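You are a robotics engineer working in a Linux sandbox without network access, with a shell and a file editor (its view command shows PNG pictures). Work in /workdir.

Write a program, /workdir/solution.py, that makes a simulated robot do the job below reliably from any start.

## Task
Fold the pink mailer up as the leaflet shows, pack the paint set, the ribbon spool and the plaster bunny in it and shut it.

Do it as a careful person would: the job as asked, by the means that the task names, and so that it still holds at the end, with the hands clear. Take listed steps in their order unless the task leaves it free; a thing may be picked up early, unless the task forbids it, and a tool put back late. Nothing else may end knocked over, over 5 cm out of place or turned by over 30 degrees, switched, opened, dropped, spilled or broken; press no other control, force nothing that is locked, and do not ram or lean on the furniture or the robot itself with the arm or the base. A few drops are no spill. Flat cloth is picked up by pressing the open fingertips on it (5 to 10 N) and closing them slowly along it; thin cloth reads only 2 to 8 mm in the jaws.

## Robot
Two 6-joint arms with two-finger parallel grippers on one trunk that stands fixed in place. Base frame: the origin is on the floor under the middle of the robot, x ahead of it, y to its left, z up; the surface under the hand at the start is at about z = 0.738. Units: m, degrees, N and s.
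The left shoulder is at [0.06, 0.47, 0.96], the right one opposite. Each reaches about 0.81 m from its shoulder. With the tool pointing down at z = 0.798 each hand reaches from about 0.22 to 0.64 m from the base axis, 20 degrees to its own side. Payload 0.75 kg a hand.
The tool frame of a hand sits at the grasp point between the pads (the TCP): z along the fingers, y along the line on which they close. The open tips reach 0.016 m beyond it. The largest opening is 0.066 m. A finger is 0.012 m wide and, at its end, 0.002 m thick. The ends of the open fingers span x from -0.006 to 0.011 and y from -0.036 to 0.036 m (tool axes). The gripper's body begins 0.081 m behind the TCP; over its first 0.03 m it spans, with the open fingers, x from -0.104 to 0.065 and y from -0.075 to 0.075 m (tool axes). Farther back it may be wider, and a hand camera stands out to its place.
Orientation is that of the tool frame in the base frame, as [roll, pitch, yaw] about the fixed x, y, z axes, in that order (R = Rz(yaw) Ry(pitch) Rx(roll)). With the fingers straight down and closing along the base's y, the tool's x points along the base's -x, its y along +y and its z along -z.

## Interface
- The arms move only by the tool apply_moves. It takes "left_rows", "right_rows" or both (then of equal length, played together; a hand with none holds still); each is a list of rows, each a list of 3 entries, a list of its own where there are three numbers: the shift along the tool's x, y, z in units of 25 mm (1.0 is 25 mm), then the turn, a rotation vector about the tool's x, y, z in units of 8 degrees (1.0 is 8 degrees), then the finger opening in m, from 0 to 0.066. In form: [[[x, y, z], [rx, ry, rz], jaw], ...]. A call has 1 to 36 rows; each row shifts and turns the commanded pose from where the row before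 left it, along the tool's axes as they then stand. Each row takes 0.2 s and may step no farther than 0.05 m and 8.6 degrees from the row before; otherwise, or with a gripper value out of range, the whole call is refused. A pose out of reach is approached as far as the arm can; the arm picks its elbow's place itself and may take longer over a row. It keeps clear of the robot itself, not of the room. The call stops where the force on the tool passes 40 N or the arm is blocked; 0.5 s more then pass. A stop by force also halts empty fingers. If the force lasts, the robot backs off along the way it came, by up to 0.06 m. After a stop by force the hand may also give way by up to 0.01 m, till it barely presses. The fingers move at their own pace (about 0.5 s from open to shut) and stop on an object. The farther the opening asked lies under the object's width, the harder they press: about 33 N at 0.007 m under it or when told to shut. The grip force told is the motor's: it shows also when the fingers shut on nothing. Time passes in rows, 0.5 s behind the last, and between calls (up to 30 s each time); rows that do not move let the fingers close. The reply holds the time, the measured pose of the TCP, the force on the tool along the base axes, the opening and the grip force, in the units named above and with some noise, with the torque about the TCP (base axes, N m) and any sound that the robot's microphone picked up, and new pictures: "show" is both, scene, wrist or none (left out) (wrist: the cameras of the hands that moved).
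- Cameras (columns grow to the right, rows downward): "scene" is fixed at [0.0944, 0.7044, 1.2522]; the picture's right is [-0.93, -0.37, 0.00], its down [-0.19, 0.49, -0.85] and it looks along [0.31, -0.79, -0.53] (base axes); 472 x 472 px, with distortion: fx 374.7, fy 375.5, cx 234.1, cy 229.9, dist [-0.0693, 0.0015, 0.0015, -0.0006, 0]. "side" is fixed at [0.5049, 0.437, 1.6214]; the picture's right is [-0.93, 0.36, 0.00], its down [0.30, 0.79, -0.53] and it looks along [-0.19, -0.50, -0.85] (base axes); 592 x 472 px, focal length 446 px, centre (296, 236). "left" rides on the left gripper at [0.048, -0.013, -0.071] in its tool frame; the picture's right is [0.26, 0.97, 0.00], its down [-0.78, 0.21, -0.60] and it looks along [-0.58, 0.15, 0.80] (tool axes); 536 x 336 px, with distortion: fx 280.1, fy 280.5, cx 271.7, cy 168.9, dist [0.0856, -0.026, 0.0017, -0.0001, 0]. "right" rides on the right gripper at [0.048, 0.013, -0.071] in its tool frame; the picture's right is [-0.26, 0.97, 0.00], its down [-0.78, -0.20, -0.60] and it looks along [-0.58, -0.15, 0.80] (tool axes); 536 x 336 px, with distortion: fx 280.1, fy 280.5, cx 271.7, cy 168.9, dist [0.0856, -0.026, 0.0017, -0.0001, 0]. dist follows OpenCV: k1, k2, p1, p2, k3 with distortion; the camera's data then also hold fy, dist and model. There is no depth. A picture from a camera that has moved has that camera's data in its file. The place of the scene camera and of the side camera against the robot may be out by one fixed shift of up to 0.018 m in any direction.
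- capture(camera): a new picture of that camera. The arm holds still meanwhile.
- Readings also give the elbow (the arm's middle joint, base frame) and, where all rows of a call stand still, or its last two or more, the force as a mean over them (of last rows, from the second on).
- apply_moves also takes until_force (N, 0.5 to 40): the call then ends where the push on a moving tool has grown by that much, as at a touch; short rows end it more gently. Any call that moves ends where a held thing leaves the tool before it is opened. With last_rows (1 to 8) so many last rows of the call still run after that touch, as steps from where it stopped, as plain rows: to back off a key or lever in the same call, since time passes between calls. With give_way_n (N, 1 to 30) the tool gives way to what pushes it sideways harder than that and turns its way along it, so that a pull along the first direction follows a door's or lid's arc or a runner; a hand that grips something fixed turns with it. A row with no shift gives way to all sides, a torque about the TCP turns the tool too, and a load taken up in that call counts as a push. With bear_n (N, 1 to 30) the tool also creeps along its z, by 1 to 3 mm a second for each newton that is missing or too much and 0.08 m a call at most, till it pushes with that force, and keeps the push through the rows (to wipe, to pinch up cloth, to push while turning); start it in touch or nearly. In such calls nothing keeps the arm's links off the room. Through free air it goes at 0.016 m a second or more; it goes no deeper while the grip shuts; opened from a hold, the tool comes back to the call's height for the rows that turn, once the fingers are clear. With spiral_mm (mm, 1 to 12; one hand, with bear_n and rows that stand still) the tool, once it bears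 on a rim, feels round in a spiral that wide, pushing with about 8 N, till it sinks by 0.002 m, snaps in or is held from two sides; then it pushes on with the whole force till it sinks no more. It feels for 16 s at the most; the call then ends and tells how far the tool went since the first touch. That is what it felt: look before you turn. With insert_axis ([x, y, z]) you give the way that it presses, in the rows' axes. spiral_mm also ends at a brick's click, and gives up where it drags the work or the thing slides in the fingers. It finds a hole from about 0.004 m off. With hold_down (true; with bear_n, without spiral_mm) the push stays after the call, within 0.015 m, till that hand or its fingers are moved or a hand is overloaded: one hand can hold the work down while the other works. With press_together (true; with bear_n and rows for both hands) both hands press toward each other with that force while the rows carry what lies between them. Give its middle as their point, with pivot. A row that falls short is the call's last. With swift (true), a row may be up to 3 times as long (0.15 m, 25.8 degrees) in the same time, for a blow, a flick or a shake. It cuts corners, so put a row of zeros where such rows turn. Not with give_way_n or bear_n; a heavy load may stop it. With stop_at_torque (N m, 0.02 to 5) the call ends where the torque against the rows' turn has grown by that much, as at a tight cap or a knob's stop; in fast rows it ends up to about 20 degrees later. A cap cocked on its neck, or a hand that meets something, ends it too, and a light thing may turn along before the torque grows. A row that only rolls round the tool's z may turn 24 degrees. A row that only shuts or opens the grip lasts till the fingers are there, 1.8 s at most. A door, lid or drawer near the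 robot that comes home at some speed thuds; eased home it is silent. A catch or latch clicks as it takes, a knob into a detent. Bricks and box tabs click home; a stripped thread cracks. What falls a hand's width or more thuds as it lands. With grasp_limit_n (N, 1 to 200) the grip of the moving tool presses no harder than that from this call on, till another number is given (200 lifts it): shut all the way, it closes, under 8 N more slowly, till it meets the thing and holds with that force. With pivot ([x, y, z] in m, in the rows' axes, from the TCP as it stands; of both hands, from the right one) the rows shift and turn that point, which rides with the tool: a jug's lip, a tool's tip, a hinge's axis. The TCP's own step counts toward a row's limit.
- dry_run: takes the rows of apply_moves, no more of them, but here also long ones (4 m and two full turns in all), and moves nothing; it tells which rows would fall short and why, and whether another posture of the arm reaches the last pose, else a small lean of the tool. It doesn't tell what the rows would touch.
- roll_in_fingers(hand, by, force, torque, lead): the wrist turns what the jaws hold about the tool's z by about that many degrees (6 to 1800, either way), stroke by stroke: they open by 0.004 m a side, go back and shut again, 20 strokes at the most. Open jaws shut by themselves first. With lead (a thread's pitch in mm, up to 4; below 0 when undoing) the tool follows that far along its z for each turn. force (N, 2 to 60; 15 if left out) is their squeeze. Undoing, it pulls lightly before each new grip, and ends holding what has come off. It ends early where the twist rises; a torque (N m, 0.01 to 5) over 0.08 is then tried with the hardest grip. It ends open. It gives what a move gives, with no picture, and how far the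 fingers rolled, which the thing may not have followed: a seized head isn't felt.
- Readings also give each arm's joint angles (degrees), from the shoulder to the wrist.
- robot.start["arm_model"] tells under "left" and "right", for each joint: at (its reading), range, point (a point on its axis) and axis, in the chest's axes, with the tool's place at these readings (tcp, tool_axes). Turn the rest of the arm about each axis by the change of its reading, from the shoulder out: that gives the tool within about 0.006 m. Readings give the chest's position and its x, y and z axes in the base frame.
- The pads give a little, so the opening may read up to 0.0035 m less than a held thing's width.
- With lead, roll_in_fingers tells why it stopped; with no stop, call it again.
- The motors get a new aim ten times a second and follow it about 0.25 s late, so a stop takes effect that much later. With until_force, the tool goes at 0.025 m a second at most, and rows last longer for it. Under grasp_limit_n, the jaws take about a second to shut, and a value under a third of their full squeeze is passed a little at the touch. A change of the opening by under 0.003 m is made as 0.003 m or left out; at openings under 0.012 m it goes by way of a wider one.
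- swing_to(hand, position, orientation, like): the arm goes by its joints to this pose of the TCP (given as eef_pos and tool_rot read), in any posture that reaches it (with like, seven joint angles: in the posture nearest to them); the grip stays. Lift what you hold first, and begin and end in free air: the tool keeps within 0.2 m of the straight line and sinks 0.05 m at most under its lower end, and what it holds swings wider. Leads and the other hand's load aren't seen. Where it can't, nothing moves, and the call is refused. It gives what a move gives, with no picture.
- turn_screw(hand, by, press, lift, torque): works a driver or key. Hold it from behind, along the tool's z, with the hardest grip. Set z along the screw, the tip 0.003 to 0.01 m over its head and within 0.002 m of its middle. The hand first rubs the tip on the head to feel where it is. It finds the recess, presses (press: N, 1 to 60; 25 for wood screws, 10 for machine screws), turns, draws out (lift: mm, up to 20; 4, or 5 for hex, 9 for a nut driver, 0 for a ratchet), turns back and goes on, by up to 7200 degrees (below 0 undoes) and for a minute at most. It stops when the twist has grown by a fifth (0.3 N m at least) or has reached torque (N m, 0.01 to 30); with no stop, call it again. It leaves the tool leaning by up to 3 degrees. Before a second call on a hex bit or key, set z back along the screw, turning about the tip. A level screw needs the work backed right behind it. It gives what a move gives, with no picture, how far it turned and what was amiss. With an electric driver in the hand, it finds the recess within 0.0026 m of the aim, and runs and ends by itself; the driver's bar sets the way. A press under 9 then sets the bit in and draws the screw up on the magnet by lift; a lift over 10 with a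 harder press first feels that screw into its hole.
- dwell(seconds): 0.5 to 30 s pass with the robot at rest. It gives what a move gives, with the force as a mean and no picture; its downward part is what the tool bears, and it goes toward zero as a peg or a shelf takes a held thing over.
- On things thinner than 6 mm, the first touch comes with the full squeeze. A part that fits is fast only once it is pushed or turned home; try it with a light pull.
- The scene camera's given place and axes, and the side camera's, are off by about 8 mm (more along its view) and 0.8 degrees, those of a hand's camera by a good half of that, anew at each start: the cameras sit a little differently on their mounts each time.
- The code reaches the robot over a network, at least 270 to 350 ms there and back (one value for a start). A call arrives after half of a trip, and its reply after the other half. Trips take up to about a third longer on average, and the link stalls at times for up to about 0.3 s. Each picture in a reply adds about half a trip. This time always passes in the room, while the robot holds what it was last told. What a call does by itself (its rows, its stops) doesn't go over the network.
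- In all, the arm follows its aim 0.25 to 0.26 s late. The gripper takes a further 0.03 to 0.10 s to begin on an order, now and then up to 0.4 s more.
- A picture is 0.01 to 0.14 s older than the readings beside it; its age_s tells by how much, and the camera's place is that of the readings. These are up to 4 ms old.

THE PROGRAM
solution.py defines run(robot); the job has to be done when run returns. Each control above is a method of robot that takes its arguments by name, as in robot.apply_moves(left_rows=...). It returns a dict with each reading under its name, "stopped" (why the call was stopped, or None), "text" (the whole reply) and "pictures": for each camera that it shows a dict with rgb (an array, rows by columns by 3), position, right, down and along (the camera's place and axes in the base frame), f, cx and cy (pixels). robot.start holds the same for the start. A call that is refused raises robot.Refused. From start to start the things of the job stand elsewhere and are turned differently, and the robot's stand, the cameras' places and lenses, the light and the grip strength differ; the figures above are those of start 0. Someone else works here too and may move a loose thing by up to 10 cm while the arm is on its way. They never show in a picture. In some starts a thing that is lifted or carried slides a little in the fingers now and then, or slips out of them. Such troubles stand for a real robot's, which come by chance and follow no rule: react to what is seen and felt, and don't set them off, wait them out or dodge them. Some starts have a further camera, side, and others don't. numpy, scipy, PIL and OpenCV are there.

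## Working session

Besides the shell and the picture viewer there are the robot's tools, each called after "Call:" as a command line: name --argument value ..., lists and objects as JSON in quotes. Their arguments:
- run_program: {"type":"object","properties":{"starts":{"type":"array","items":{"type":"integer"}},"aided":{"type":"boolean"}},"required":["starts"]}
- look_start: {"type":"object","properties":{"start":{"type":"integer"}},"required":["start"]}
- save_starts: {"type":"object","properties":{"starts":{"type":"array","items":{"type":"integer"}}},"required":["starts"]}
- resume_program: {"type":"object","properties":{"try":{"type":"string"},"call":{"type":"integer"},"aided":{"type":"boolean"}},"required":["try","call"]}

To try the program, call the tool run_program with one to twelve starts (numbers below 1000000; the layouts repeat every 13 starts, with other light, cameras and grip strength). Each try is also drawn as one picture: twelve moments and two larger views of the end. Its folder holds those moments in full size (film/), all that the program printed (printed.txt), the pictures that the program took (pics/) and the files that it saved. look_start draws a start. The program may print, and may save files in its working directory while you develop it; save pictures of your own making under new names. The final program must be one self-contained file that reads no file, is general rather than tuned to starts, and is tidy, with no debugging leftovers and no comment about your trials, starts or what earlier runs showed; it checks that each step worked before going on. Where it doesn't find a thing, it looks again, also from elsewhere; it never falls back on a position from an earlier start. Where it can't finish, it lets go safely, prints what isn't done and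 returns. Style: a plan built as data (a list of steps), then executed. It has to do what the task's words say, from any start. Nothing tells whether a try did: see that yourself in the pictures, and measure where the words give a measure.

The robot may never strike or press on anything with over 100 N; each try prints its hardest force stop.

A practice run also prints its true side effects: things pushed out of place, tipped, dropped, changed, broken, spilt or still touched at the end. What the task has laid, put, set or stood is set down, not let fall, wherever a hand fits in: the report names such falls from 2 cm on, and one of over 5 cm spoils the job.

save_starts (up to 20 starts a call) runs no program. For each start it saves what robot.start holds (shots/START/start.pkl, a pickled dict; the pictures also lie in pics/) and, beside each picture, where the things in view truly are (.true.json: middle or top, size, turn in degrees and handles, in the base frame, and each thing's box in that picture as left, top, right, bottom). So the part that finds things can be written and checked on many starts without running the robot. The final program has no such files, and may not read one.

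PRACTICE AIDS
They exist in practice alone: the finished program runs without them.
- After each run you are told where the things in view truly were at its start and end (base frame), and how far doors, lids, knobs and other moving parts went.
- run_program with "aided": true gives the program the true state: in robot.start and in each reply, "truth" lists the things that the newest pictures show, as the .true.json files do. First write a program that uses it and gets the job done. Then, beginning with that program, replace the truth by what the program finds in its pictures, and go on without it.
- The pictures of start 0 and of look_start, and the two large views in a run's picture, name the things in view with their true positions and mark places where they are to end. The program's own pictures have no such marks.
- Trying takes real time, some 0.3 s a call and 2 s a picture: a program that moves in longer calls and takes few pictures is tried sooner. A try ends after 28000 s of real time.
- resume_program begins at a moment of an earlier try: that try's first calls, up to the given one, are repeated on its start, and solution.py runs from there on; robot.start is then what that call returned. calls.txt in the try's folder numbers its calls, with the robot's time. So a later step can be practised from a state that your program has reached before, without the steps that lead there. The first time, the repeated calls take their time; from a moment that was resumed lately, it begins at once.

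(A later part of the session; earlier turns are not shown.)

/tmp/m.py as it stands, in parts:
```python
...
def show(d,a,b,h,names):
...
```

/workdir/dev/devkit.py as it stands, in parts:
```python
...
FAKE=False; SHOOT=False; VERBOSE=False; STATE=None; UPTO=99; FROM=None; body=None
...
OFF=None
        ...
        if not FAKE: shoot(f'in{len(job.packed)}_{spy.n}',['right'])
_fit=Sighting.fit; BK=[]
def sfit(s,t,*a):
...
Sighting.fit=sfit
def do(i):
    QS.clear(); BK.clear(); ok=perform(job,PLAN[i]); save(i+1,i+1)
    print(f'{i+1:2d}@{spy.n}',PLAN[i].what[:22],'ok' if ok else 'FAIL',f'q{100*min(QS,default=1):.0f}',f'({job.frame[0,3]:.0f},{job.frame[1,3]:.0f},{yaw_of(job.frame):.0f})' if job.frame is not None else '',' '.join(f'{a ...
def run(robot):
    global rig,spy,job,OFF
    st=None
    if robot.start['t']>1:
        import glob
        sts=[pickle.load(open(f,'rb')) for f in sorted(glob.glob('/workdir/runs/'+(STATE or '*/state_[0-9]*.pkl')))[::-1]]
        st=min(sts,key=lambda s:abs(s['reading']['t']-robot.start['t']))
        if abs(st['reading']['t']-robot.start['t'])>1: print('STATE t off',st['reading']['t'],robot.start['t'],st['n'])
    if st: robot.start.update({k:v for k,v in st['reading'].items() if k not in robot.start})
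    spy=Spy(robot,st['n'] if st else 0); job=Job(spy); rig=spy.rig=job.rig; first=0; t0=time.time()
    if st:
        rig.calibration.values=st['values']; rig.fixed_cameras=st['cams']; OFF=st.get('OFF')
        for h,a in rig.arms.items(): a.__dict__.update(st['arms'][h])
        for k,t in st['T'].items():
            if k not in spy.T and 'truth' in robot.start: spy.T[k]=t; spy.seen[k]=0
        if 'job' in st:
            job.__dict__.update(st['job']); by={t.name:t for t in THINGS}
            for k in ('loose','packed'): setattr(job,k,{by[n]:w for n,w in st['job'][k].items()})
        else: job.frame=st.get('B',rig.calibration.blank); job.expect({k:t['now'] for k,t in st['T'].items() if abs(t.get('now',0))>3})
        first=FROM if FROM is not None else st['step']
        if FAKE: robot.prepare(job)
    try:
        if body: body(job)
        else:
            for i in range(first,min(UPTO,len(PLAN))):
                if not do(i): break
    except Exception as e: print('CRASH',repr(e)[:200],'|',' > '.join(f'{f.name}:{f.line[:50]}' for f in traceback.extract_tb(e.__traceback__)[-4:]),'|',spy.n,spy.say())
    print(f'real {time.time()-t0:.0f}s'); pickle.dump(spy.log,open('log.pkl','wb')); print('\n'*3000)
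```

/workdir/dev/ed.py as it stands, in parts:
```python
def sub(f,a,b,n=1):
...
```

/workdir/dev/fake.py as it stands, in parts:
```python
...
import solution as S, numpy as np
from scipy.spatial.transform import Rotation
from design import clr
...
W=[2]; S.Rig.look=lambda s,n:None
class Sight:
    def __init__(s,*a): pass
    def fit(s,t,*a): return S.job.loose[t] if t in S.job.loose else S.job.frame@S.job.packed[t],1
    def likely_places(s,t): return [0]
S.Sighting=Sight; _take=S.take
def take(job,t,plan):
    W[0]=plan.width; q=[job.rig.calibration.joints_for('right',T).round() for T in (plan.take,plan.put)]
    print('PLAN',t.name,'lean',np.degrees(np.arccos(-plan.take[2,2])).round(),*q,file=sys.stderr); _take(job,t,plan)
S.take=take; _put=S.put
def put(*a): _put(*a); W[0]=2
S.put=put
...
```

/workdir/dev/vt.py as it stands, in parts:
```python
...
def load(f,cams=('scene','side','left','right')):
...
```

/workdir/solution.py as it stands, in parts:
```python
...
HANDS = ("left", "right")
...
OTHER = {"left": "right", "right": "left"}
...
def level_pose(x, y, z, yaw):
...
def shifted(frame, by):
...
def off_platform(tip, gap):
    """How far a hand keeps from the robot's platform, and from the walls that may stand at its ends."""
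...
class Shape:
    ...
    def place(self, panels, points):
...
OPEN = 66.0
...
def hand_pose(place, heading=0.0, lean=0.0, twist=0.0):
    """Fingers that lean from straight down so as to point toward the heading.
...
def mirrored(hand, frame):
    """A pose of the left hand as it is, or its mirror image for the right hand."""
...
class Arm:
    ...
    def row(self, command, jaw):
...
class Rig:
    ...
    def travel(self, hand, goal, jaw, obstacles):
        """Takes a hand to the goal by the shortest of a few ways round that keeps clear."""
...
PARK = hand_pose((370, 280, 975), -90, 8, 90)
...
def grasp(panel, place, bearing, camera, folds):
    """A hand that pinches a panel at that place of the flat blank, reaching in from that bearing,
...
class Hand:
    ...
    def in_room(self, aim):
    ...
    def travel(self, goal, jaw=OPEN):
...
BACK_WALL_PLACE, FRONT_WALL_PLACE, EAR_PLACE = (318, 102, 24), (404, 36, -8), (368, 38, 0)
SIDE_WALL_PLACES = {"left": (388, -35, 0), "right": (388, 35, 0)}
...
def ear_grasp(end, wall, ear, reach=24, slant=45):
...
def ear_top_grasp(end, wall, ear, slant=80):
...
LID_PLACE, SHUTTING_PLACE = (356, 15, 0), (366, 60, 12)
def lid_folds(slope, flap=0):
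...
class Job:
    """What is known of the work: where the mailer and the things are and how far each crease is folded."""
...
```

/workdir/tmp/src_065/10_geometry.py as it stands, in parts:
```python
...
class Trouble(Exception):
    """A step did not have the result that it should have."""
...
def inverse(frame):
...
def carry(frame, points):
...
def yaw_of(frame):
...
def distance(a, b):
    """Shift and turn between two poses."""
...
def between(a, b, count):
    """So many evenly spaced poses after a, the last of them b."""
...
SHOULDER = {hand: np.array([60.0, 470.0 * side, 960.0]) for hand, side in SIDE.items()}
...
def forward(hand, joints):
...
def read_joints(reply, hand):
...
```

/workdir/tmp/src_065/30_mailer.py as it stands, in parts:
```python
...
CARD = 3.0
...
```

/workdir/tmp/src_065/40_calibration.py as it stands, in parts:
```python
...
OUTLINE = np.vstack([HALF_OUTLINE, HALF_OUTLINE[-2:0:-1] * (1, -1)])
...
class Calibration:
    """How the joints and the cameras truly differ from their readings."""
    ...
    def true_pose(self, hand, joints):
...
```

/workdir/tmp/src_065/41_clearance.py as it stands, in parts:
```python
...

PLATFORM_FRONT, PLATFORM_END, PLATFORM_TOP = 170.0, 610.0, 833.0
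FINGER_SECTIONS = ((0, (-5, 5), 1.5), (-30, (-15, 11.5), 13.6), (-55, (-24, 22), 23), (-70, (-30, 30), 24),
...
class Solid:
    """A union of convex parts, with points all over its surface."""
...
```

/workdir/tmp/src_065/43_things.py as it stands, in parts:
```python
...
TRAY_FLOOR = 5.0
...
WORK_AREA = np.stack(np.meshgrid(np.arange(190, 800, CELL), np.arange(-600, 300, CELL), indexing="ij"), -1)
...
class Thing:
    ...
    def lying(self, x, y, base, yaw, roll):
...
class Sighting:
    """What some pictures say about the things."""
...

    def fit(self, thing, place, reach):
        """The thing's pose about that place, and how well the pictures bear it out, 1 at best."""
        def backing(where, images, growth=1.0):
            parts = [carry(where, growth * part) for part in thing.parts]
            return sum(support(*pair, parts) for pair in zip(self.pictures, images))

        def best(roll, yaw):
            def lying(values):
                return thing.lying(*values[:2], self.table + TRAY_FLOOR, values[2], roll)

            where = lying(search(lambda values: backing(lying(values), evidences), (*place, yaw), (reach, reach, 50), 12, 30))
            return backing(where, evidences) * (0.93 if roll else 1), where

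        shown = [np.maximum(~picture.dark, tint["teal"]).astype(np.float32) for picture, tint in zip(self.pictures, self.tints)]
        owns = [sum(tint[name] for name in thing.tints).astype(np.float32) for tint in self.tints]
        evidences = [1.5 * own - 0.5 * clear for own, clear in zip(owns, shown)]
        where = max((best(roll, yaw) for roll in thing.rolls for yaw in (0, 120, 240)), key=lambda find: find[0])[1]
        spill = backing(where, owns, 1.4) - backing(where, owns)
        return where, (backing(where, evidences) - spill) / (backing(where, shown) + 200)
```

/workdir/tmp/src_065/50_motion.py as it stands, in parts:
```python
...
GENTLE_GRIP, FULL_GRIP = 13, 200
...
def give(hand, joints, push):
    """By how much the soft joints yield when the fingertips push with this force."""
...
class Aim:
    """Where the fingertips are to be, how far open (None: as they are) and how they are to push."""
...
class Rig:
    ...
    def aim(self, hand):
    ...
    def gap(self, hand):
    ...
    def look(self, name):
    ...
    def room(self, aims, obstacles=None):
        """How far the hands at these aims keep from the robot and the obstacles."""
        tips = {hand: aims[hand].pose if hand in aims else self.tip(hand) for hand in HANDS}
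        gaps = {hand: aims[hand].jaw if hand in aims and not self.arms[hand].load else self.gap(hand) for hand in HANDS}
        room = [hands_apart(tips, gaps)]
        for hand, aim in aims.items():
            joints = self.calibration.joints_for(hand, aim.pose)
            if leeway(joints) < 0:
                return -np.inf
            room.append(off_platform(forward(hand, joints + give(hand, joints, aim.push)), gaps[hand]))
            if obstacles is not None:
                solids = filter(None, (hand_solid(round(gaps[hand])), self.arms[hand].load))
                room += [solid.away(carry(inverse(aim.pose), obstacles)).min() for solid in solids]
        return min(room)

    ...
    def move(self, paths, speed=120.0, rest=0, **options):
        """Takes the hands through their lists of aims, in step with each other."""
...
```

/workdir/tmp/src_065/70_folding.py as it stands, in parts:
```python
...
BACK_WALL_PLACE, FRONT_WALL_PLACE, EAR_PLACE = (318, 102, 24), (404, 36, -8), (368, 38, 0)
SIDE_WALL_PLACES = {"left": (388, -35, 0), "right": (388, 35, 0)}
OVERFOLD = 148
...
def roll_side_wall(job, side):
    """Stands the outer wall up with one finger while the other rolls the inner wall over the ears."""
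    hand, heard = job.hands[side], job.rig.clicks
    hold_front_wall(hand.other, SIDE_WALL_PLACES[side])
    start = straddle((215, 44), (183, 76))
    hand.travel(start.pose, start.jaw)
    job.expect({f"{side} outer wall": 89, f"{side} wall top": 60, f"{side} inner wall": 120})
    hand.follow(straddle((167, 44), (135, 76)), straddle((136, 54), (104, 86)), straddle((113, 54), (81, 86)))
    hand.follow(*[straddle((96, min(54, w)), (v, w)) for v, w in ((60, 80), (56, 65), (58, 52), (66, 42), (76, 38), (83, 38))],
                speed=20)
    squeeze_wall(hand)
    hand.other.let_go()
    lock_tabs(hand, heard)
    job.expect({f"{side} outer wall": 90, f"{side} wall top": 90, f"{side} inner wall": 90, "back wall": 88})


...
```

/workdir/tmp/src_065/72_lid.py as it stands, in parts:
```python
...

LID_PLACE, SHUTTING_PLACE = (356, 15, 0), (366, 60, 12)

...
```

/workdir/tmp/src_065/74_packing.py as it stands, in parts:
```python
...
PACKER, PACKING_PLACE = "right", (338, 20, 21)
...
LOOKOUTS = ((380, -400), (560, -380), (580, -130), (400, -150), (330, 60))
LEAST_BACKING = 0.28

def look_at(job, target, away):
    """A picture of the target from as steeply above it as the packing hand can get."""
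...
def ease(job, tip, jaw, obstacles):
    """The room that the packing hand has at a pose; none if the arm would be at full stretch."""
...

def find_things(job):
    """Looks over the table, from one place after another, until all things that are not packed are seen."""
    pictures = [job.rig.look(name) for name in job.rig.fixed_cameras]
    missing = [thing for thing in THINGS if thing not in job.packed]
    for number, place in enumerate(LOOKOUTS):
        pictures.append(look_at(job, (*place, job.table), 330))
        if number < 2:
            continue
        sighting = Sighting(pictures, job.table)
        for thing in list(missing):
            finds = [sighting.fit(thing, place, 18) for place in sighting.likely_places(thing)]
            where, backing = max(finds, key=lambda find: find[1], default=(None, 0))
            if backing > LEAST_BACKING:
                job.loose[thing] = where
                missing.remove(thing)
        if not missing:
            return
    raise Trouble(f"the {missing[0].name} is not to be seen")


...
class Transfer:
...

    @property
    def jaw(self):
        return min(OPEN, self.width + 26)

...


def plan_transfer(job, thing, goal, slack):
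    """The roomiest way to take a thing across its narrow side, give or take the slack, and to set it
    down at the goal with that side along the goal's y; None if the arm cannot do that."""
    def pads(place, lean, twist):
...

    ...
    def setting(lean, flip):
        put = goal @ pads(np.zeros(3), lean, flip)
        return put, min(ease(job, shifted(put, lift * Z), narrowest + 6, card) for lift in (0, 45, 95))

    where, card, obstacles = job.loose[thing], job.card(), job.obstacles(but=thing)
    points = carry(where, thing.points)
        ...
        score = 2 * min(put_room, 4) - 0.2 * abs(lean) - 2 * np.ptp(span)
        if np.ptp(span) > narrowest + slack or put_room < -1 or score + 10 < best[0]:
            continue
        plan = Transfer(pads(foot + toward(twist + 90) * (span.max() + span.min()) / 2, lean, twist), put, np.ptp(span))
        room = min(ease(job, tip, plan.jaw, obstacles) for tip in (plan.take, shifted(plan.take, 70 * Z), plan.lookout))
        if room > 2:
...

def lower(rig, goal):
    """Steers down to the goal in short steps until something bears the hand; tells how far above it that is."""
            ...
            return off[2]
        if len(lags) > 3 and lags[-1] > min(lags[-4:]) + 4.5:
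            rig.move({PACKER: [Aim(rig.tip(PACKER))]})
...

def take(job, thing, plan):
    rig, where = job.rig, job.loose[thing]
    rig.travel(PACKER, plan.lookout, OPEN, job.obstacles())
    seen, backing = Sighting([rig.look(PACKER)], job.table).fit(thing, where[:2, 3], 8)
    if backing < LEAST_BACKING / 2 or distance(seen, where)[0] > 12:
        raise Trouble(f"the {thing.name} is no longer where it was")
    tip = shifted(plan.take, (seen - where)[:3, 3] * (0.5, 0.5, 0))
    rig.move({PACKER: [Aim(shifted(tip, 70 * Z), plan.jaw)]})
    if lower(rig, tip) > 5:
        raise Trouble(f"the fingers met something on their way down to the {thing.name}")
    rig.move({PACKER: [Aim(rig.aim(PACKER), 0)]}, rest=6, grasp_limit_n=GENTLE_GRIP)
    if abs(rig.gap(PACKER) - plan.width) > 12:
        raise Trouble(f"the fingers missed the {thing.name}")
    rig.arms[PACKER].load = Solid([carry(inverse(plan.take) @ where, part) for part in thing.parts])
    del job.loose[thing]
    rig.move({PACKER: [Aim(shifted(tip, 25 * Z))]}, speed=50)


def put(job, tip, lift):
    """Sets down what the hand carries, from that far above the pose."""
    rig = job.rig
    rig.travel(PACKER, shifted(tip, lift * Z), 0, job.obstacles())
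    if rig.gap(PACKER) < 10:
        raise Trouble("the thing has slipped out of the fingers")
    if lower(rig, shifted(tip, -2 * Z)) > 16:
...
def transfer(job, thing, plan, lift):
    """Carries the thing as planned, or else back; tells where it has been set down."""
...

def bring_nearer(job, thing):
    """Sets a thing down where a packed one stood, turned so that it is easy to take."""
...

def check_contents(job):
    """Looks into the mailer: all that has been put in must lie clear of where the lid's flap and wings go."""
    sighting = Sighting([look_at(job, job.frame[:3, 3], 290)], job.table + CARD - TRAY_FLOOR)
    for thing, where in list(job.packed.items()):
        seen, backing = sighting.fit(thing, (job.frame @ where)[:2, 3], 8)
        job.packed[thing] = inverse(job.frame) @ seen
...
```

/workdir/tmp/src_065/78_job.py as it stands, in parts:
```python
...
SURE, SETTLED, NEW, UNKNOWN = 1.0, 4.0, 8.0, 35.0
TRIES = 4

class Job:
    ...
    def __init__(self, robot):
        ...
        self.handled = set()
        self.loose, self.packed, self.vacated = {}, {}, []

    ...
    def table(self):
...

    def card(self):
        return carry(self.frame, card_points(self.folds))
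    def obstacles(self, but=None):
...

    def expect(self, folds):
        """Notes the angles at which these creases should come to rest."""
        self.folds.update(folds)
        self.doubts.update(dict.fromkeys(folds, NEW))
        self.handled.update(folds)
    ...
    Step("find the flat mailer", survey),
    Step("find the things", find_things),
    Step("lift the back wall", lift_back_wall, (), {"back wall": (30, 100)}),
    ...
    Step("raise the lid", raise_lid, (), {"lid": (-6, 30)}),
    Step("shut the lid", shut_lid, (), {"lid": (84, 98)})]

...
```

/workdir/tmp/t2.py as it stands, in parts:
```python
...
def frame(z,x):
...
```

```bash
cd /workdir && grep -h -i -r -E "platform|robot itself|own body" runs/*/printed.txt | cut -c1-260 | sort | uniq -c | sort -rn | head -8; grep -l -i "dry_run" runs/*/calls.txt | head; ls tmp/*.py dev/*.py | tr '\n' ' '
```

```text
runs/002_start0/calls.txt
dev/berth.py dev/blank0.py dev/design.py dev/devkit.py dev/ed.py dev/exp.py dev/exp1.py dev/exp_back.py dev/exp_back2.py dev/exp_half.py dev/exphead.py dev/fake.py dev/kin0.py dev/layouts.py dev/lg.py dev/lib0.py dev/margins.py dev/old70.py dev/tab.py dev/tb.py dev/tr.py dev/vi.py dev/vis0.py dev/vt.py tmp/a.py tmp/b.py tmp/d1.py tmp/d_press.py tmp/mont.py tmp/t.py tmp/t2.py 
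```

```bash
cd /workdir && grep -h -A3 -i "dry" runs/002_start0/printed.txt | head -12 | cut -c1-400; grep -h -i -E "meet|refus|would" runs/0[0-5]*/printed.txt | cut -c1-330 | sort | uniq | head -8; cat > /tmp/dry.py <<'E'

def run(robot):
    job=Job(robot); rig=job.rig
    def test(name,hand,place,T,jaw):
        job.frame=level_pose(*place[:2],733,place[2]); h=job.hands[hand]; G=h.in_room(T).pose
        rig.travel(hand,shifted(G,(60,0,60)),jaw,None)
        arm=rig.arms[hand]; keep=arm.command,arm.jaw
        P=[shifted(G,(x,0,0)) for x in range(40,-60,-3)]
        rows=[arm.row(p,jaw) for p in P]; arm.command,arm.jaw=keep
        t=robot.dry_run(**{hand+'_rows':rows}); t=t['text'] if isinstance(t,dict) else t
        print(name,hand,[round(off_platform(p,jaw)) for p in P][9:30],t[:330])
        rig.travel(hand,mirrored(hand,PARK),OPEN,None)
    for h in HANDS: rig.travel(h,mirrored(h,PARK),OPEN,None)
    test('ear','left',FRONT_WALL_PLACE,ear_grasp('front',0,90),14)
    for h in HANDS:
        test('lock',h,SIDE_WALL_PLACES[OTHER[h]],hand_pose((-27,-103,80),-29,64,80),12)
    test('eartop','right',EAR_PLACE,ear_top_grasp('front',86,65),14)
    test('lid','left',SHUTTING_PLACE,grasp("left lid wing", (192, 116), 50, 1, {**lid_folds(118), "left lid wing": 88}),2)
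E
cat src/[1-7]* /tmp/dry.py > solution.py
```

```text
    raise Trouble("a hand would come too near the robot")
   ! 71 right hand out of reach, approached as far as the arm can: row 6 (row 6: the arm would meet the robot's body; short by 0.01 m and 2.0 degrees)
<run_path>.Trouble: a hand would come too near the robot
Refused: 0.06609500000000001 is not a number from 0 to 0.066
Refused: 0.0660952380952381 is not a number from 0 to 0.066
left hand out of reach, approached as far as the arm can: row 1 (row 1: the arm would meet the robot's body; short by 0.004 m and 0.0 degrees)
left hand out of reach, approached as far as the arm can: row 16 (row 16: the arm would meet the robot's body; short by 0.004 m and 0.0 degrees)
```

Call:
run_program --starts '[7]'

```text
start 7: the program ran to its end; ended at 71 s after 17 calls; force stops 0; side effects: none; picture: runs/066_start7/film.png
truly, at the start (base frame, m): pink mailer middle [0.316, -0.009, 0.732], turned -98.0 degrees; paint set middle [0.526, -0.303, 0.747], turned 132.0 degrees; pink mailer inside top [0.32, -0.009, 0.734], turned -98.0 degrees; ribbon spool middle [0.58, -0.259, 0.746], turned 129.0 degrees; plaster bunny middle [0.463, -0.353, 0.766], turned -141.0 degrees; pink mailer back wall middle [0.408, -0.022, 0.732], turned to -0.0 degrees (shut 90.0, open 0.0); pink mailer left back ear middle [0.423, 0.093, 0.732], turned to 0.0 degrees (shut 90.0, open 0.0); pink mailer left outer wall middle [0.334, 0.118, 0.732], turned to -0.0 degrees (shut 90.0, open 0.0); pink mailer front wall middle [0.223, 0.005, 0.732], turned to -0.0 degrees (shut 90.0, open 0.0); pink mailer right back ear middle [0.39, -0.137, 0.732], turned to 0.0 degrees (shut 90.0, open 0.0); pink mailer right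 outer wall middle [0.297, -0.135, 0.732], turned to -0.0 degrees (shut 90.0, open 0.0); pink mailer lid middle [0.499, -0.035, 0.732], turned to -0.0 degrees (shut 90.0, open 0.0); pink mailer left wall top middle [0.339, 0.156, 0.732], turned to 0.0 degrees (shut 90.0, open 0.0); pink mailer left front ear middle [0.241, 0.12, 0.732], turned to -0.0 degrees (shut 90.0, open 0.0); packing tray middle [0.522, -0.306, 0.737], turned 129.0 degrees; pink mailer left lid wing middle [0.515, 0.072, 0.732], turned to 0.0 degrees (shut 90.0, open 0.0)
truly, at the end (base frame, m): pink mailer middle [0.316, -0.009, 0.732], turned -98.0 degrees; paint set middle [0.526, -0.303, 0.747], turned 132.0 degrees; pink mailer inside top [0.32, -0.009, 0.734], turned -98.0 degrees; ribbon spool middle [0.58, -0.259, 0.746], turned 129.0 degrees; plaster bunny middle [0.463, -0.353, 0.766], turned -141.0 degrees; pink mailer left inner wall middle [0.344, 0.192, 0.732], turned to 0.0 degrees (shut 90.0, open 0.0); pink mailer right inner wall middle [0.287, -0.21, 0.732], turned to 0.0 degrees (shut 90.0, open 0.0); pink mailer left wall top middle [0.339, 0.156, 0.732], turned to 0.0 degrees (shut 90.0, open 0.0); pink mailer right wall top middle [0.292, -0.173, 0.732], turned to 0.0 degrees (shut 90.0, open 0.0); pink mailer right back ear middle [0.39, -0.137, 0.732], turned to 0.0 degrees (shut 90.0, open 0.0); packing tray middle [0.522, -0.306, 0.737], turned 129.0 degrees; pink mailer right outer wall middle [0.297, -0.135, 0.732], turned to -0.0 degrees (shut 90.0, open 0.0); pink mailer left outer wall middle [0.334, 0.118, 0.732], turned to -0.0 degrees (shut 90.0, open 0.0); pink mailer right lid wing middle [0.484, -0.142, 0.732], turned to 0.0 degrees (shut 90.0, open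 0.0); pink mailer left back ear middle [0.423, 0.093, 0.732], turned to 0.0 degrees (shut 90.0, open 0.0); pink mailer left front ear middle [0.241, 0.12, 0.732], turned to -0.0 degrees (shut 90.0, open 0.0)
truly, parts that move: pink mailer back wall turns from 90 (shut) to 0 (open) degrees: -0 at the start, -0 to -0 on the way, -0 at the end; pink mailer left back ear turns from 90 (shut) to 0 (open) degrees: 0 at the start, 0 to 0 on the way, 0 at the end; pink mailer left outer wall turns from 90 (shut) to 0 (open) degrees: -0 at the start, -0 to -0 on the way, -0 at the end; pink mailer front wall turns from 90 (shut) to 0 (open) degrees: -0 at the start, -0 to -0 on the way, -0 at the end; pink mailer right back ear turns from 90 (shut) to 0 (open) degrees: 0 at the start, 0 to 0 on the way, 0 at the end; pink mailer right outer wall turns from 90 (shut) to 0 (open) degrees: -0 at the start, -0 to -0 on the way, -0 at the end; pink mailer lid turns from 90 (shut) to 0 (open) degrees: -0 at the start, -0 to -0 on the way, -0 at the end; pink mailer left wall top turns from 90 (shut) to 0 (open) degrees: 0 at the start, 0 to 0 on the way, 0 at the end
ear left [23, 20, 17, 16, 16, 15, 12, 9, 6, 3, 0, -3, -6, -9, -12, -15, -18, -21, -24, -27, -30] left hand would fall short: row 28, 29, 30, 31, 32, 33, 34 (row 28: the arm would meet the robot's body; short by 0.004 m and 0.0 degrees; no clear posture reaches the last pose from here; it does with the tool turned by [4.0, 30.0, -1.0] degrees about the base axes)
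lock left [36, 36, 34, 31, 31, 31, 30, 27, 27, 27, 25, 22, 19, 16, 13, 10, 7, 4, 1, -2, -5] left hand would fall short: row 32, 33, 34 (row 32: the arm would meet the robot's body; short by 0.004 m and 0.0 degrees; no clear posture reaches the last pose from here; it does with the tool turned by [5.0, 13.0, -5.0] degrees about the base axes)
lock right [35, 35, 33, 31, 31, 31, 29, 27, 27, 27, 25, 22, 19, 16, 13, 10, 7, 4, 1, -2, -5] right hand would fall short: row 33, 34 (row 33: the arm would meet the robot's body; short by 0.006 m and 0.0 degrees; no clear posture reaches the last pose from here; it does with the tool turned by [-18.0, 21.0, -12.0] degrees about the base axes)
eartop right [113, 110, 107, 104, 101, 98, 95, 92, 89, 86, 83, 80, 77, 74, 71, 68, 65, 62, 59, 56, 53] every row is in reach
lid left [12, 12, 12, 11, 10, 10, 10, 8, 8, 8, 8, 6, 6, 6, 6, 5, 3, 0, -3, -6, -9] every row is in reach
```

```bash
cd /workdir && cat src/20_pictures.py; grep -n "def support" -A22 src/*.py | cut -d- -f3- ; grep -n "def search" -A18 src/*.py | cut -d- -f3-; cat dev/ed.py; python3 - <<'E'
import pickle,numpy as np,glob,sys
sys.path.insert(0,'/workdir'); import solution as S
for d in (3,4,7,12):
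    d=f'runs/065_start{d}'; L=pickle.load(open(d+'/log.pkl','rb')); st=pickle.load(open(d+'/state_2.pkl','rb')); C=S.Calibration(); C.values=st['values']; o=[]
    for e in L:
        if 'lower' in e['where']:
            T=C.true_pose('right',S.read_joints(e['rep'],'right')); o.append((T-C.true_pose('right',e['arms']['right'][0]))[2,3]); w='put' if 'put' in e['where'] else 'take'
        elif o: print(d[-2:],w,*np.round(o).astype(int),'z',round(T[2,3]-st['B'][2,3])); o=[]
E
```

```text
# ---------------------------------------------------------------- pictures

class Picture:
    """One picture with its lens, the place told for its camera and what its colours say."""

    def __init__(self, name, data, reading):
        self.name, self.rgb = name, np.asarray(data["rgb"])
        self.size = np.array(self.rgb.shape[1::-1])
        self.focal = np.array([data["f"], data.get("fy", data["f"])])
        self.centre = np.array([data["cx"], data["cy"]])
        self.dist = np.array(data.get("dist", np.zeros(5)), float)
        left, _, right = np.linalg.svd(np.column_stack([data["right"], data["down"], data["along"]]))
        self.told = pose(1000 * np.asarray(data["position"]), left @ right)
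        self.camera = self.told
        self.joints = {hand: read_joints(reading, hand) for hand in HANDS}
        self.gaps = {hand: 1000 * reading[hand + "_finger_gap"] for hand in HANDS}
        self.mount = inverse(read_pose(reading, name)) @ self.told if name in HANDS else None
        self.smooth = cv2.GaussianBlur(self.rgb.astype(np.float32), (0, 0), 0.8)
        self.light = self.smooth.max(2)
        self.pinkness = self.smooth @ np.float32([1, -2, 1])
        self.dark = self.light < 0.33 * np.percentile(self.light, 90)
        self.pink = (self.pinkness > 0.16 * (self.light + 10)) & ~self.dark
        solid = cv2.morphologyEx(self.dark.astype(np.uint8), cv2.MORPH_OPEN, np.ones((7, 7)))
        self.hidden = cv2.dilate(solid, np.ones((11, 11))) > 0

    def project(self, points, camera=None):
        """Pixels of points; those far out of view land far outside the picture."""
        local = carry(inverse(self.camera if camera is None else camera), points)
        depth = np.maximum(local[..., 2], np.hypot(local[..., 0], local[..., 1]) / 1.7 + 1e-6)
        x, y = local[..., 0] / depth, local[..., 1] / depth
        k1, k2, p1, p2, k3 = self.dist
        r = x * x + y * y
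        gain = 1 + r * (k1 + r * (k2 + r * k3))
        bent = np.stack([x * gain + 2 * p1 * x * y + p2 * (r + 2 * x * x),
                         y * gain + 2 * p2 * x * y + p1 * (r + 2 * y * y)], -1)
        return bent * self.focal + self.centre

    def rays(self, pixels):
        lens = np.array([[self.focal[0], 0, self.centre[0]], [0, self.focal[1], self.centre[1]], [0, 0, 1]])
        flat = cv2.undistortPoints(np.array(pixels, float).reshape(-1, 1, 2), lens, self.dist)[:, 0]
        return unit(np.c_[flat, np.ones(len(flat))]) @ self.camera[:3, :3].T

    def on_level(self, pixels, height):
        rays = self.rays(pixels)
        return self.camera[:3, 3] + rays * ((height - self.camera[2, 3]) / rays[:, 2:])

    def shows(self, pixels, rim=6):
        return np.all((pixels > rim) & (pixels < self.size - 1 - rim), -1)


def sample(image, pixels):
    return ndimage.map_coordinates(np.asarray(image, np.float32), [pixels[..., 1], pixels[..., 0]],
                                   order=1, mode="nearest")


def mask_edge(mask, skip):
    """Pixels on the edge of a mask and their outward normals."""
    rows, columns = np.nonzero(mask & ~ndimage.binary_erosion(mask, border_value=1) & ~skip)
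    down, right = np.gradient(cv2.GaussianBlur(mask.astype(np.float32), (0, 0), 2))
    return np.c_[columns, rows].astype(float), -unit(np.c_[right[rows, columns], down[rows, columns]])


def edge_offsets(image, pixels, normals):
    """How far along each normal the image steps down, and by how much it does."""
    profile = sample(image, pixels[:, None] + normals[:, None] * np.linspace(-4, 4, 17)[:, None])
    high, low = profile[:, :3].mean(1), profile[:, -3:].mean(1)
    share = np.clip((profile - low[:, None]) / np.maximum(high - low, 1e-3)[:, None], 0, 1)
    return (share.mean(1) - 0.5) * 8.5, high - low


def fit(misfit, start, spread, middle=0.0, rounds=30):
    """Robust least squares, with a normal prior of that spread about the middle."""
    def residuals(x):
        r = misfit(x)
        return np.r_[np.sign(r) * np.sqrt(np.log1p(r * r)), (x - middle) / spread]

    start = np.asarray(start, float)
    found = optimize.least_squares(lambda d: residuals(start + d), 0 * start, x_scale=spread,
                                   max_nfev=rounds, ftol=1e-5)
    return start + found.x


def nudge(six, depth):
    """A small shift and turn of a camera about the point that far ahead of it."""
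    return pose(six[:3]) @ turn_about(depth * Z, six[3:])

src/42_tracking.py:30:def support(picture, evidence, parts):
    """The evidence that the parts cover in a picture, in square millimetres."""
    mask = silhouette(picture, parts)
    scale = np.linalg.norm(parts[0].mean(0) - picture.camera[:3, 3]) / picture.focal[0]
    return cv2.mean(evidence, mask)[0] * cv2.countNonZero(mask) * scale ** 2


CREASES = [name for name in PANELS if PANELS[name].parent]


def rim_points(spacing=4.0):
    """Points along the edges of all panels: the panel's number, the point and the edge's direction."""
    rows = []
    for number, panel in enumerate(PANELS.values()):
        for a, b in zip(panel.corners, np.roll(panel.corners, -1, 0)):
            count = int(np.linalg.norm(b - a) / spacing)
            rows += [(number, a + (b - a) * (i + 0.5) / count, unit(b - a)) for i in range(count)]
    return [np.array(column) for column in zip(*rows)]


RIM_PANEL, RIM_POINTS, RIM_DIRECTIONS = rim_points()


src/40_calibration.py:31:def search_blank(picture, table, cell=5.0):
    """The flat blank's rough pose, and the share of it that the picture confirms."""
    xs, ys = np.arange(-250, 1050, cell), np.arange(-750, 750, cell)
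    pixels = picture.project(np.stack([*np.meshgrid(xs, ys), np.full((len(ys), len(xs)), table + CARD)], -1))
    seen = picture.shows(pixels, 0) * (1 - sample(picture.dark, pixels))
    evidence = (seen * (2 * sample(picture.pink, pixels) - 1)).astype(np.float32)
    radius, best = int(345 / cell), (-np.inf, None)
    for yaw in range(-180, 180, 3):
        shape = np.zeros((2 * radius + 1,) * 2, np.float32)
        corners = OUTLINE @ turn(yaw * Z)[:2, :2].T / cell + radius
        cv2.fillPoly(shape, [np.round(corners * 16).astype(np.int32)], 1.0, shift=4)
        _, score, _, (i, j) = cv2.minMaxLoc(cv2.matchTemplate(evidence, shape / shape.sum(), cv2.TM_CCORR))
        if score > best[0]:
            best = score, level_pose(xs[i + radius], ys[j + radius], table, yaw)
    return best


@dataclass
class EdgeMatch:

src/42_tracking.py:5:def search(score, start, spread, rounds=12, size=36):
    """The values near the start that score best, found by a shrinking cloud of guesses."""
    chance, best = np.random.default_rng(0), np.asarray(start, float)
    middle, cloud, top = best, np.diag(np.square(spread)), score(best)
    for _ in range(rounds):
        guesses = chance.multivariate_normal(middle, cloud, size)
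        scores = np.array([score(guess) for guess in guesses])
        order = np.argsort(-scores)[:size // 5]
        if scores[order[0]] > top:
            best, top = guesses[order[0]], scores[order[0]]
        kept = np.vstack([guesses[order], best])
        cloud = 0.4 * cloud + 0.6 * (kept - middle).T @ (kept - middle) / len(kept)
        middle = kept.mean(0)
    return best


def silhouette(picture, parts):
    """The mask that convex parts, each given by its corners, cover in a picture."""
    mask = np.zeros(picture.size[::-1], np.uint8)
def sub(f,a,b,n=1):
    s=open(f).read(); assert a in s,(f,a); open(f,'w').write(s.replace(a,b) if n==0 else s.replace(a,b,n))
def between(f,a,b,new):
    s=open(f).read(); i=s.index(a); j=s.index(b,i) if b else len(s); open(f,'w').write(s[:i]+new+s[j:])
t3 take -1 -1 -2 -1 -1 -1 -1 -1 -2 -1 z 11
t3 put -6 -5 -7 -4 -4 -3 -3 -3 -3 -3 -3 -3 -2 1 0 z 10
t3 take -3 -3 -2 -2 -2 -2 -2 -3 -3 -3 z 9
t3 put -6 -5 -3 -4 -4 -3 -2 -4 -4 -4 -4 -6 -2 2 0 z 9
t3 take -1 0 -1 -1 -1 -1 -2 -2 -1 -2 z 13
t3 put -9 -5 -5 -5 -5 z 68
t3 put -2 -3 -2 -2 z 11
t4 take 2 2 2 3 2 2 2 2 1 3 1 z 9
t4 put -2 -2 -2 -1 0 0 -1 0 -1 -1 0 -1 0 1 3 5 z 8
t4 take 1 2 2 1 2 1 1 0 1 1 1 z 8
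t4 put -2 -1 -3 -1 -2 -1 0 -2 -2 -2 -1 -1 -1 1 3 4 z 6
t4 take 2 2 3 2 2 1 2 1 2 2 1 z 12
t4 put -2 -2 -1 -1 -3 -2 -1 -1 -1 0 0 -1 0 2 4 2 z 13
t7 take -1 0 0 0 0 0 0 -1 -1 0 -2 z 7
t7 put -1 -1 -1 -1 -1 -1 -1 -1 -1 -1 -1 -2 -1 -3 z 5
t7 take -3 -3 -2 -2 -2 -2 -2 -2 -3 -2 z 10
t7 put -5 -6 -1 -4 -6 -3 -2 -4 -1 -3 -1 -4 -1 -2 z 4
t7 take -2 -2 -1 -2 -1 -1 -2 -2 -1 -2 z 12
t7 put -2 -2 -2 -3 -2 -4 -3 -3 -3 -3 -2 -3 -3 -4 z 8
12 take 1 1 1 2 1 1 2 1 2 3 3 z 11
12 put 1 -2 -2 -1 -1 -2 -1 -2 -1 -1 -2 0 -3 -1 -3 z 5
12 take 2 3 3 3 3 3 3 3 3 3 3 z 9
12 take 4 3 2 3 2 3 2 2 3 2 2 z 9
12 put 2 -2 -1 -5 0 -3 -2 -2 -2 -1 -5 -1 -6 z 12
12 take 0 0 1 1 1 1 0 -1 1 -1 z 12
12 put 0 -3 -4 -3 -5 -5 -2 -3 -2 -2 -3 -5 -2 -2 z 8
```

```bash
cd /workdir && head -22 src/10_geometry.py && grep -n "^OUTLINE" -A3 src/*.py | cut -c1-160 && python3 - <<'E'
import sys; sys.path.insert(0,'dev')
from ed import *
sub('src/41_clearance.py','170.0, 610.0, 833.0','163.0, 610.0, 826.0')
sub('src/50_motion.py',"            room.append(off_platform(forward(hand, joints + give(hand, joints, aim.push)), gaps[hand]))\n",
"            commanded = forward(hand, joints + give(hand, joints, aim.push))\n            room += [off_platform(tip, gaps[hand]) for tip in (aim.pose, commanded)]\n")
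sub('src/70_folding.py','{"left": (388, -35, 0), "right": (388, 35, 0)}','{"left": (396, -35, 0), "right": (396, 40, 0)}')
sub('src/70_folding.py','''    job.expect({f"{side} outer wall": 90, f"{side} wall top": 90, f"{side} inner wall": 90, "back wall": 88})
''','''    job.expect({f"{side} outer wall": 90, "back wall": 88})
    job.expect({f"{side} {part}": 90 for part in ("wall top", "inner wall", "front ear", "back ear")}, SURE)
''')
sub('src/72_lid.py','(366, 60, 12)','(370, 58, 12)')
sub('src/78_job.py','''def expect(self, folds):''','''def expect(self, folds, doubt=NEW):''')
sub('src/78_job.py','dict.fromkeys(folds, NEW)','dict.fromkeys(folds, doubt)')
sub('src/78_job.py','{"lid": (84, 98)}','{"lid": (84, 115)}')
sub('src/78_job.py','TRIES = 4','TRIES = 5')
sub('src/78_job.py','self.loose, self.packed, self.vacated = {}, {}, []','self.loose, self.packed, self.tray = {}, {}, None')
sub('src/78_job.py','''    def card(self):''','''    def floor(self, place):
        """The height of what a thing lies on at that place: the mailer, the tray or the table."""
        if np.all(np.abs(carry(inverse(self.frame), np.r_[place, 0])[:2]) < (59, 85)):
            return self.table + CARD
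        return self.table + TRAY_FLOOR * (self.tray is None or cdist([place], self.tray).min() < 55)

    def card(self):''')
sub('src/78_job.py','''@dataclass
class Step''','''def find_tray(job):
    """Finds the things; their first places mark the tray that they lie on."""
    find_things(job)
    job.tray = np.array([where[:2, 3] for where in job.loose.values()])


@dataclass
class Step''')
sub('src/78_job.py','Step("find the things", find_things)','Step("find the things", find_tray)')
sub('src/43_things.py','''    def fit(self, thing, place, reach):
        """The thing's pose about that place, and''','''    def fit(self, thing, place, floor, reach):
        """The thing's pose about that place, lying at that height, and''')
sub('src/43_things.py','thing.lying(*values[:2], self.table + TRAY_FLOOR, values[2], roll)','thing.lying(*values[:2], floor, values[2], roll)')
sub('src/43_things.py','(backing(where, shown) + 200)','(max(backing(where, shown), 1000) + 200)')
f='src/74_packing.py'
sub(f,'LEAST_BACKING = 0.28','HANDY_PLACE = (430, -220)\nLEAST_BACKING, GOOD_BACKING = 0.28, 0.55')
between(f,'def find_things','@dataclass','''def spot(job, pictures):
    """Notes where the pictures show the things that are not packed; tells which of them they show."""
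    sighting, seen = Sighting(pictures, job.table), []
    taken = [job.frame @ where for where in job.packed.values()]
    for thing in (thing for thing in THINGS if thing not in job.packed):
        places, best = list(sighting.likely_places(thing)), LEAST_BACKING
        if thing in job.loose:
            last = job.loose[thing][:2, 3]
            places = [last] + [place for place in places if np.linalg.norm(place - last) < 130]
        for place in places:
            where, backing = sighting.fit(thing, place, job.floor(place), 14)
            if backing > best and all(np.linalg.norm((where - other)[:2, 3]) > 25 for other in taken):
                job.loose[thing], best = where, backing
            if best > GOOD_BACKING:
                break
        if best > LEAST_BACKING:
            seen.append(thing)
            taken.append(job.loose[thing])
    return seen


def find_things(job):
    """Looks over the table, from one place after another, until all things that are not packed are seen."""
    pictures = [job.rig.look(name) for name in job.rig.fixed_cameras]
    for number, place in enumerate(LOOKOUTS):
        pictures.append(look_at(job, (*place, job.table), 330))
        if number >= 2:
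            spot(job, pictures)
            missing = [thing for thing in THINGS if thing not in job.loose and thing not in job.packed]
            if not missing:
                return
    raise Trouble(f"the {missing[0].name} is not to be seen")


def examine(job, thing):
    """Takes a close look at the thing; if it is not about where it was, it is sought anew."""
    for _ in range(2):
        if thing not in job.loose:
            find_things(job)
        if thing in spot(job, [look_at(job, job.loose[thing][:3, 3], 200)]):
            return
        del job.loose[thing]
    raise Trouble(f"the {thing.name} is not where it seemed to be")


''')
between(f,'''
    @property
    def lookout''','''

def plan_transfer''','')
sub(f,"narrowest + 6, card) for lift","narrowest + 6, obstacles) for lift")
sub(f,"where, card, obstacles = job.loose[thing], job.card(), job.obstacles(but=thing)","where, obstacles = job.loose[thing], job.obstacles(but=thing)")
sub(f,"put_room < -1","put_room < -3")
sub(f,"(plan.take, shifted(plan.take, 70 * Z), plan.lookout)","(plan.take, shifted(plan.take, 70 * Z))")
sub(f,"if len(lags) > 3 and lags[-1] > min(lags[-4:]) + 4.5:","if len(lags) > 3 and lags[-1] > np.median(lags[-7:-1]) + 5:")
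between(f,'def take(','def put(','''def take(job, thing, plan):
    """Picks the thing up, making sure on the way that it lies as planned; tells how it sits in the hand."""
    def check_place(tolerance):
        if thing not in spot(job, [rig.look(PACKER)]) or distance(job.loose[thing], where)[0] > tolerance:
            raise Trouble(f"the {thing.name} is no longer where it was")

    rig, where = job.rig, job.loose[thing]
    rig.travel(PACKER, shifted(plan.take, 70 * Z), plan.jaw, job.obstacles())
    check_place(10)
    tip = shifted(plan.take, (job.loose[thing] - where)[:3, 3] * (0.6, 0.6, 0))
    if ease(job, tip, plan.jaw, job.obstacles(but=thing)) < -2:
        raise Trouble(f"something has come too near the {thing.name}")
    if lower(rig, tip) > 5:
        raise Trouble(f"the fingers met something on their way down to the {thing.name}")
    check_place(15)
    rig.move({PACKER: [Aim(rig.aim(PACKER), 0)]}, rest=6, grasp_limit_n=GENTLE_GRIP)
    if abs(rig.gap(PACKER) - plan.width) > 12:
        raise Trouble(f"the fingers missed the {thing.name}")
    rig.arms[PACKER].load = Solid([carry(inverse(plan.take) @ where, part) for part in thing.parts])
    del job.loose[thing]
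    rig.move({PACKER: [Aim(shifted(tip, 25 * Z))]}, speed=50)


''')
sub(f,'"""Picks the thing up, making sure on the way that it lies as planned; tells how it sits in the hand."""','"""Picks the thing up, making sure on the way down that it still lies as it did."""')
between(f,'def bring_nearer','def check_contents','''def free_places(job, thing):
    """Clear places on the tray and on the table between it and where the flat mailer lay, the handiest first."""
    blank = carry(job.rig.calibration.blank, np.insert(OUTLINE, 2, 0, axis=1))[:, :2]
    sides = ConvexHull(np.vstack([blank, job.tray])).equations
    grid = WORK_AREA[::10, ::10].reshape(-1, 2)
    bare = ((grid @ sides[:, :2].T + sides[:, 2]).max(1) < -15) & (cdist(grid, job.tray).min(1) > 100)
    places = np.vstack([job.tray, grid[bare]])
    clear = cdist(places, np.vstack([job.obstacles(but=thing), job.loose[thing][:3, 3]])[:, :2]).min(1) > 55
    return sorted(places[clear], key=lambda place: np.linalg.norm(place - HANDY_PLACE))


def set_aside(job, thing):
    """Sets a thing down at a clear place, turned so that it is easy to take; tells whether there was a way."""
    for place in free_places(job, thing)[:6]:
        bearing = np.degrees(np.arctan2(*(place - SHOULDER[PACKER][:2])[::-1]))
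        plan = plan_transfer(job, thing, level_pose(*place, job.floor(place), bearing), 24)
        if plan:
            job.loose[thing] = transfer(job, thing, plan, 25)
            return True
    return False


def stow(job, thing):
    """Puts a thing in its berth. If the hand cannot take it as needed, a close neighbour or the thing
    itself is set aside first."""
    for _ in range(4):
        examine(job, thing)
        plan = plan_transfer(job, thing, job.frame @ level_pose(*thing.berth[:2], CARD, thing.berth[2]), 1)
        if plan:
            job.packed[thing] = inverse(job.frame) @ transfer(job, thing, plan, 95)
            return
        close = [other for other in job.loose if other is not thing and distance(job.loose[other], job.loose[thing])[0] < 66]
        if not any(set_aside(job, other) for other in (*close, thing)):
            break
    raise Trouble(f"the hand cannot get at the {thing.name}")


''')
sub(f,"290)], job.table + CARD - TRAY_FLOOR)","290)], job.table)")
sub(f,"(job.frame @ where)[:2, 3], 8)","(job.frame @ where)[:2, 3], job.table + CARD, 8)")
sub(f,"if np.ptp(span) > narrowest + slack or","if np.ptp(span) > min(narrowest + slack, OPEN - 10) or")
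sub('src/10_geometry.py','from scipy.spatial.transform','from scipy.spatial.distance import cdist\nfrom scipy.spatial.transform')
# dev
sub('dev/devkit.py',"            for k in ('loose','packed'): setattr(job,k,{by[n]:w for n,w in st['job'][k].items()})\n","            for k in ('loose','packed'): setattr(job,k,{by[n]:w for n,w in st['job'][k].items()})\n            if job.tray is None and job.loose: job.tray=np.array([w[:2,3] for w in job.loose.values()])\n            if st['step']>12: job.expect({f'{s} {p}':90 for s in HANDS for p in ('wall top','inner wall','front ear','back ear')},SURE)\n")
between('dev/devkit.py','_fit=Sighting.fit','def do(i)','''_spot=spot; BK=[]
def err(t,w): return np.linalg.norm((w[:3,3]-carry(OFF,1000*np.array(spy.T[t.name]['centre'])))[:2]) if t.name in spy.T and OFF is not None and spy.n-spy.seen[t.name]<2 else -1
def spot(job,pics):
    old={t.name:w for t,w in job.loose.items()}; seen=_spot(job,pics); f=sys._getframe(1).f_code.co_name
    if not FAKE:
        BK.append(f[0]+':'+','.join('%.0f'%err(t,job.loose[t]) if t in seen else '-' for t in THINGS if t not in job.packed))
        if len(pics)==1: pickle.dump(dict(P=spy.pics['right'],reading={k:v for k,v in rig.reading.items() if k!='pictures'},values=rig.calibration.values,frame=job.frame,T=spy.T,OFF=OFF,old=old,tray=job.tray,packed={t.name:w for t,w in job.packed.items()},f=f),open(f'spot_{spy.n}.pkl','wb'))
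    return seen
''')
between('dev/fake.py','class Sight','def take','''class Sight:
    def __init__(s,*a): pass
    def fit(s,t,*a): return S.job.loose[t] if t in S.job.loose else S.job.frame@S.job.packed[t],1
    def likely_places(s,t): return []
S.Sighting=Sight; _take=S.take
''')
sub('dev/fake.py',"*q,file=sys.stderr)","*q,plan.put[:2,3].round(),file=sys.stderr)")
E
./mk && for l in 0 1 2 3 4 5 6 7 8 9 10 11 12; do Q=1 python3 dev/fake.py $l 17 19 2>&1 | sed -E 's/PLAN [a-z]+ //; s/\[[^]]*\] \[[^]]*\] //; s/lean //' | tr '\n' ' ' | cut -c1-220; echo; done
```

```text
"""Folds a roll-end mailer, packs three things in it and shuts it.

Lengths are in millimetres and angles in degrees; poses are 4 x 4 matrices. The pose of a
hand is that of its fingertips. The mailer's frame lies on the table under the middle of its
floor: u points from the front wall to the lid, v to the left, w up.
"""
import re
from contextlib import suppress
from dataclasses import dataclass, field, replace
from functools import lru_cache
from itertools import product

import cv2
import numpy as np
from scipy import ndimage, optimize
from scipy.spatial import ConvexHull, cKDTree
from scipy.spatial.transform import Rotation

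HANDS = ("left", "right")
SIDE = {"left": 1, "right": -1}
OTHER = {"left": "right", "right": "left"}
X, Y, Z = np.eye(3)
src/40_calibration.py:12:OUTLINE = np.vstack([HALF_OUTLINE, HALF_OUTLINE[-2:0:-1] * (1, -1)])
src/40_calibration.py-13-TABLE_ROUGHLY = 739.0
src/40_calibration.py-14-
src/40_calibration.py-15-
set 0.0 [356. -19.] spool 0.0 [318.  61.] bunny 0.0 [356.  27.] layout 0 calls 112 real 3s 

set 0.0 [356. -19.] spool 0.0 [318.  61.] bunny 0.0 [356.  27.] layout 1 calls 112 real 3s 

set 0.0 [356. -19.] spool 0.0 [318.  61.] bunny 0.0 [356.  27.] layout 2 calls 111 real 3s 

set 0.0 [356. -19.] spool 0.0 [318.  61.] layout 3 calls 81    TROUBLE 135 <module>>run>do>perform>pack>stow the hand cannot get at the plaster bunny  19@135 pack the plaster bunny FAIL q100 (338,20,21)  |  real 6s 

set 0.0 [356. -19.] spool 0.0 [318.  61.] bunny 0.0 [356.  27.] layout 4 calls 112 real 3s 

set 0.0 [356. -19.] spool 0.0 [318.  61.] bunny 0.0 [356.  27.] layout 5 calls 112 real 3s 

set 24.0 [359. -18.] spool 16.0 [317.  63.] bunny 34.0 [ 473. -117.] bunny 0.0 [356.  27.] layout 6 calls 134 real 6s 

set 0.0 [356. -19.] spool 0.0 [318.  61.] bunny 0.0 [356.  27.] layout 7 calls 112 real 3s 

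set 0.0 [356. -19.] spool 0.0 [318.  61.] bunny 0.0 [356.  27.] layout 8 calls 111 real 3s 

set 0.0 [356. -19.] spool 0.0 [318.  61.] bunny 0.0 [356.  27.] layout 9 calls 112 real 3s 

set 0.0 [356. -19.] spool 0.0 [318.  61.] bunny 0.0 [356.  27.] layout 10 calls 111 real 3s 

set 0.0 [356. -19.] spool 0.0 [318.  61.] layout 11 calls 79    TROUBLE 133 do>perform>pack>stow>examine>look_at the hand's camera cannot be brought over that place  19@133 pack the plaster bunny FAIL q100 (338,20,21)  |

set 0.0 [356. -19.] spool 0.0 [318.  61.] bunny 0.0 [356.  27.] layout 12 calls 112 real 3s 
```

```bash
cd /workdir && python3 - <<'E'
import pickle,numpy as np,glob,sys
sys.path.insert(0,'/workdir'); import solution as S
for d in sorted(glob.glob('runs/065_*')):
    st=pickle.load(open(d+'/state_2.pkl','rb')); T=st['T']
    print(d[-2:],*[f"{np.linalg.norm((w[:3,3]-S.carry(st['OFF'],1000*np.array(T[n]['centre'])))[:2]):.0f}/r{np.degrees(np.arccos(w[2,2])):.0f}/y{(S.yaw_of(w)-T[n]['yaw']+180)%360-180:.0f}" for n,w in st['job']['loose'].items()])
for l in (3,11): print(pickle.load(open(f'runs/065_start{l}/state_2.pkl','rb'))['job']['loose']['plaster bunny'][:3,3])
E
./outs 065 200 | grep -E '^ 2@' | sed 's/.*) //; s/|.*//'
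```

```text
t0 4/r0/y177 3/r0/y-24 6/r0/y-2
t1 1/r0/y-180 4/r0/y79 6/r0/y-1
10 3/r0/y0 1/r0/y154 0/r0/y-3
11 2/r0/y-180 1/r0/y-147 390/r0/y6
12 2/r0/y-180 2/r0/y-163 2/r0/y8
t2 5/r0/y0 4/r0/y120 1/r0/y15
t3 2/r0/y-180 2/r0/y-69 416/r0/y-50
t4 1/r0/y-1 2/r0/y128 5/r0/y-3
t5 2/r0/y3 2/r0/y9 4/r0/y-1
t6 2/r0/y0 3/r0/y116 5/r0/y-5
t7 1/r0/y-180 1/r0/y137 1/r0/y2
t8 0/r0/y-180 1/r0/y-74 1/r0/y-3
[113.5 -26.5 773. ]
[ 217.5 -666.1  761.6]
 f:t 73e4 f:sp49e3 f:bu8e570 f:bu16e635 f:bu59e6 
 f:t 68e1 f:sp46e4 f:sp15e279 f:sp-14e500 f:bu54e6 f:bu32e405 f:bu41e514 
 f:t 72e3 f:t 72e3 f:sp44e1 f:bu44e0 f:bu3e319 f:bu12e338 
 f:t 73e2 f:sp47e1 f:bu0e387 f:bu50e390 f:bu43e2 
 f:t 79e2 f:t 72e1 f:sp53e2 f:bu47e2 f:bu37e257 f:bu19e283 
 f:t 68e5 f:sp56e4 f:bu32e1 f:bu-46e376 f:bu6e323 
 f:t 74e2 f:sp60e2 f:sp0e512 f:bu61e416 f:bu46e1 f:bu0e332 
 f:t 74e1 f:t 58e297 f:t 12e450 f:sp47e2 f:bu47e5 f:bu19e406 f:bu15e529 
 f:t 70e2 f:t 37e403 f:t -10e212 f:sp48e2 f:bu55e4 f:bu33e630 f:bu13e374 
 f:t 68e2 f:sp31e3 f:bu44e5 f:bu15e652 f:bu20e534 
 f:t 69e1 f:sp39e1 f:bu44e1 f:bu13e558 f:bu31e491 
 f:t 68e0 f:sp35e1 f:bu54e1 f:bu-34e434 f:bu26e444 
```

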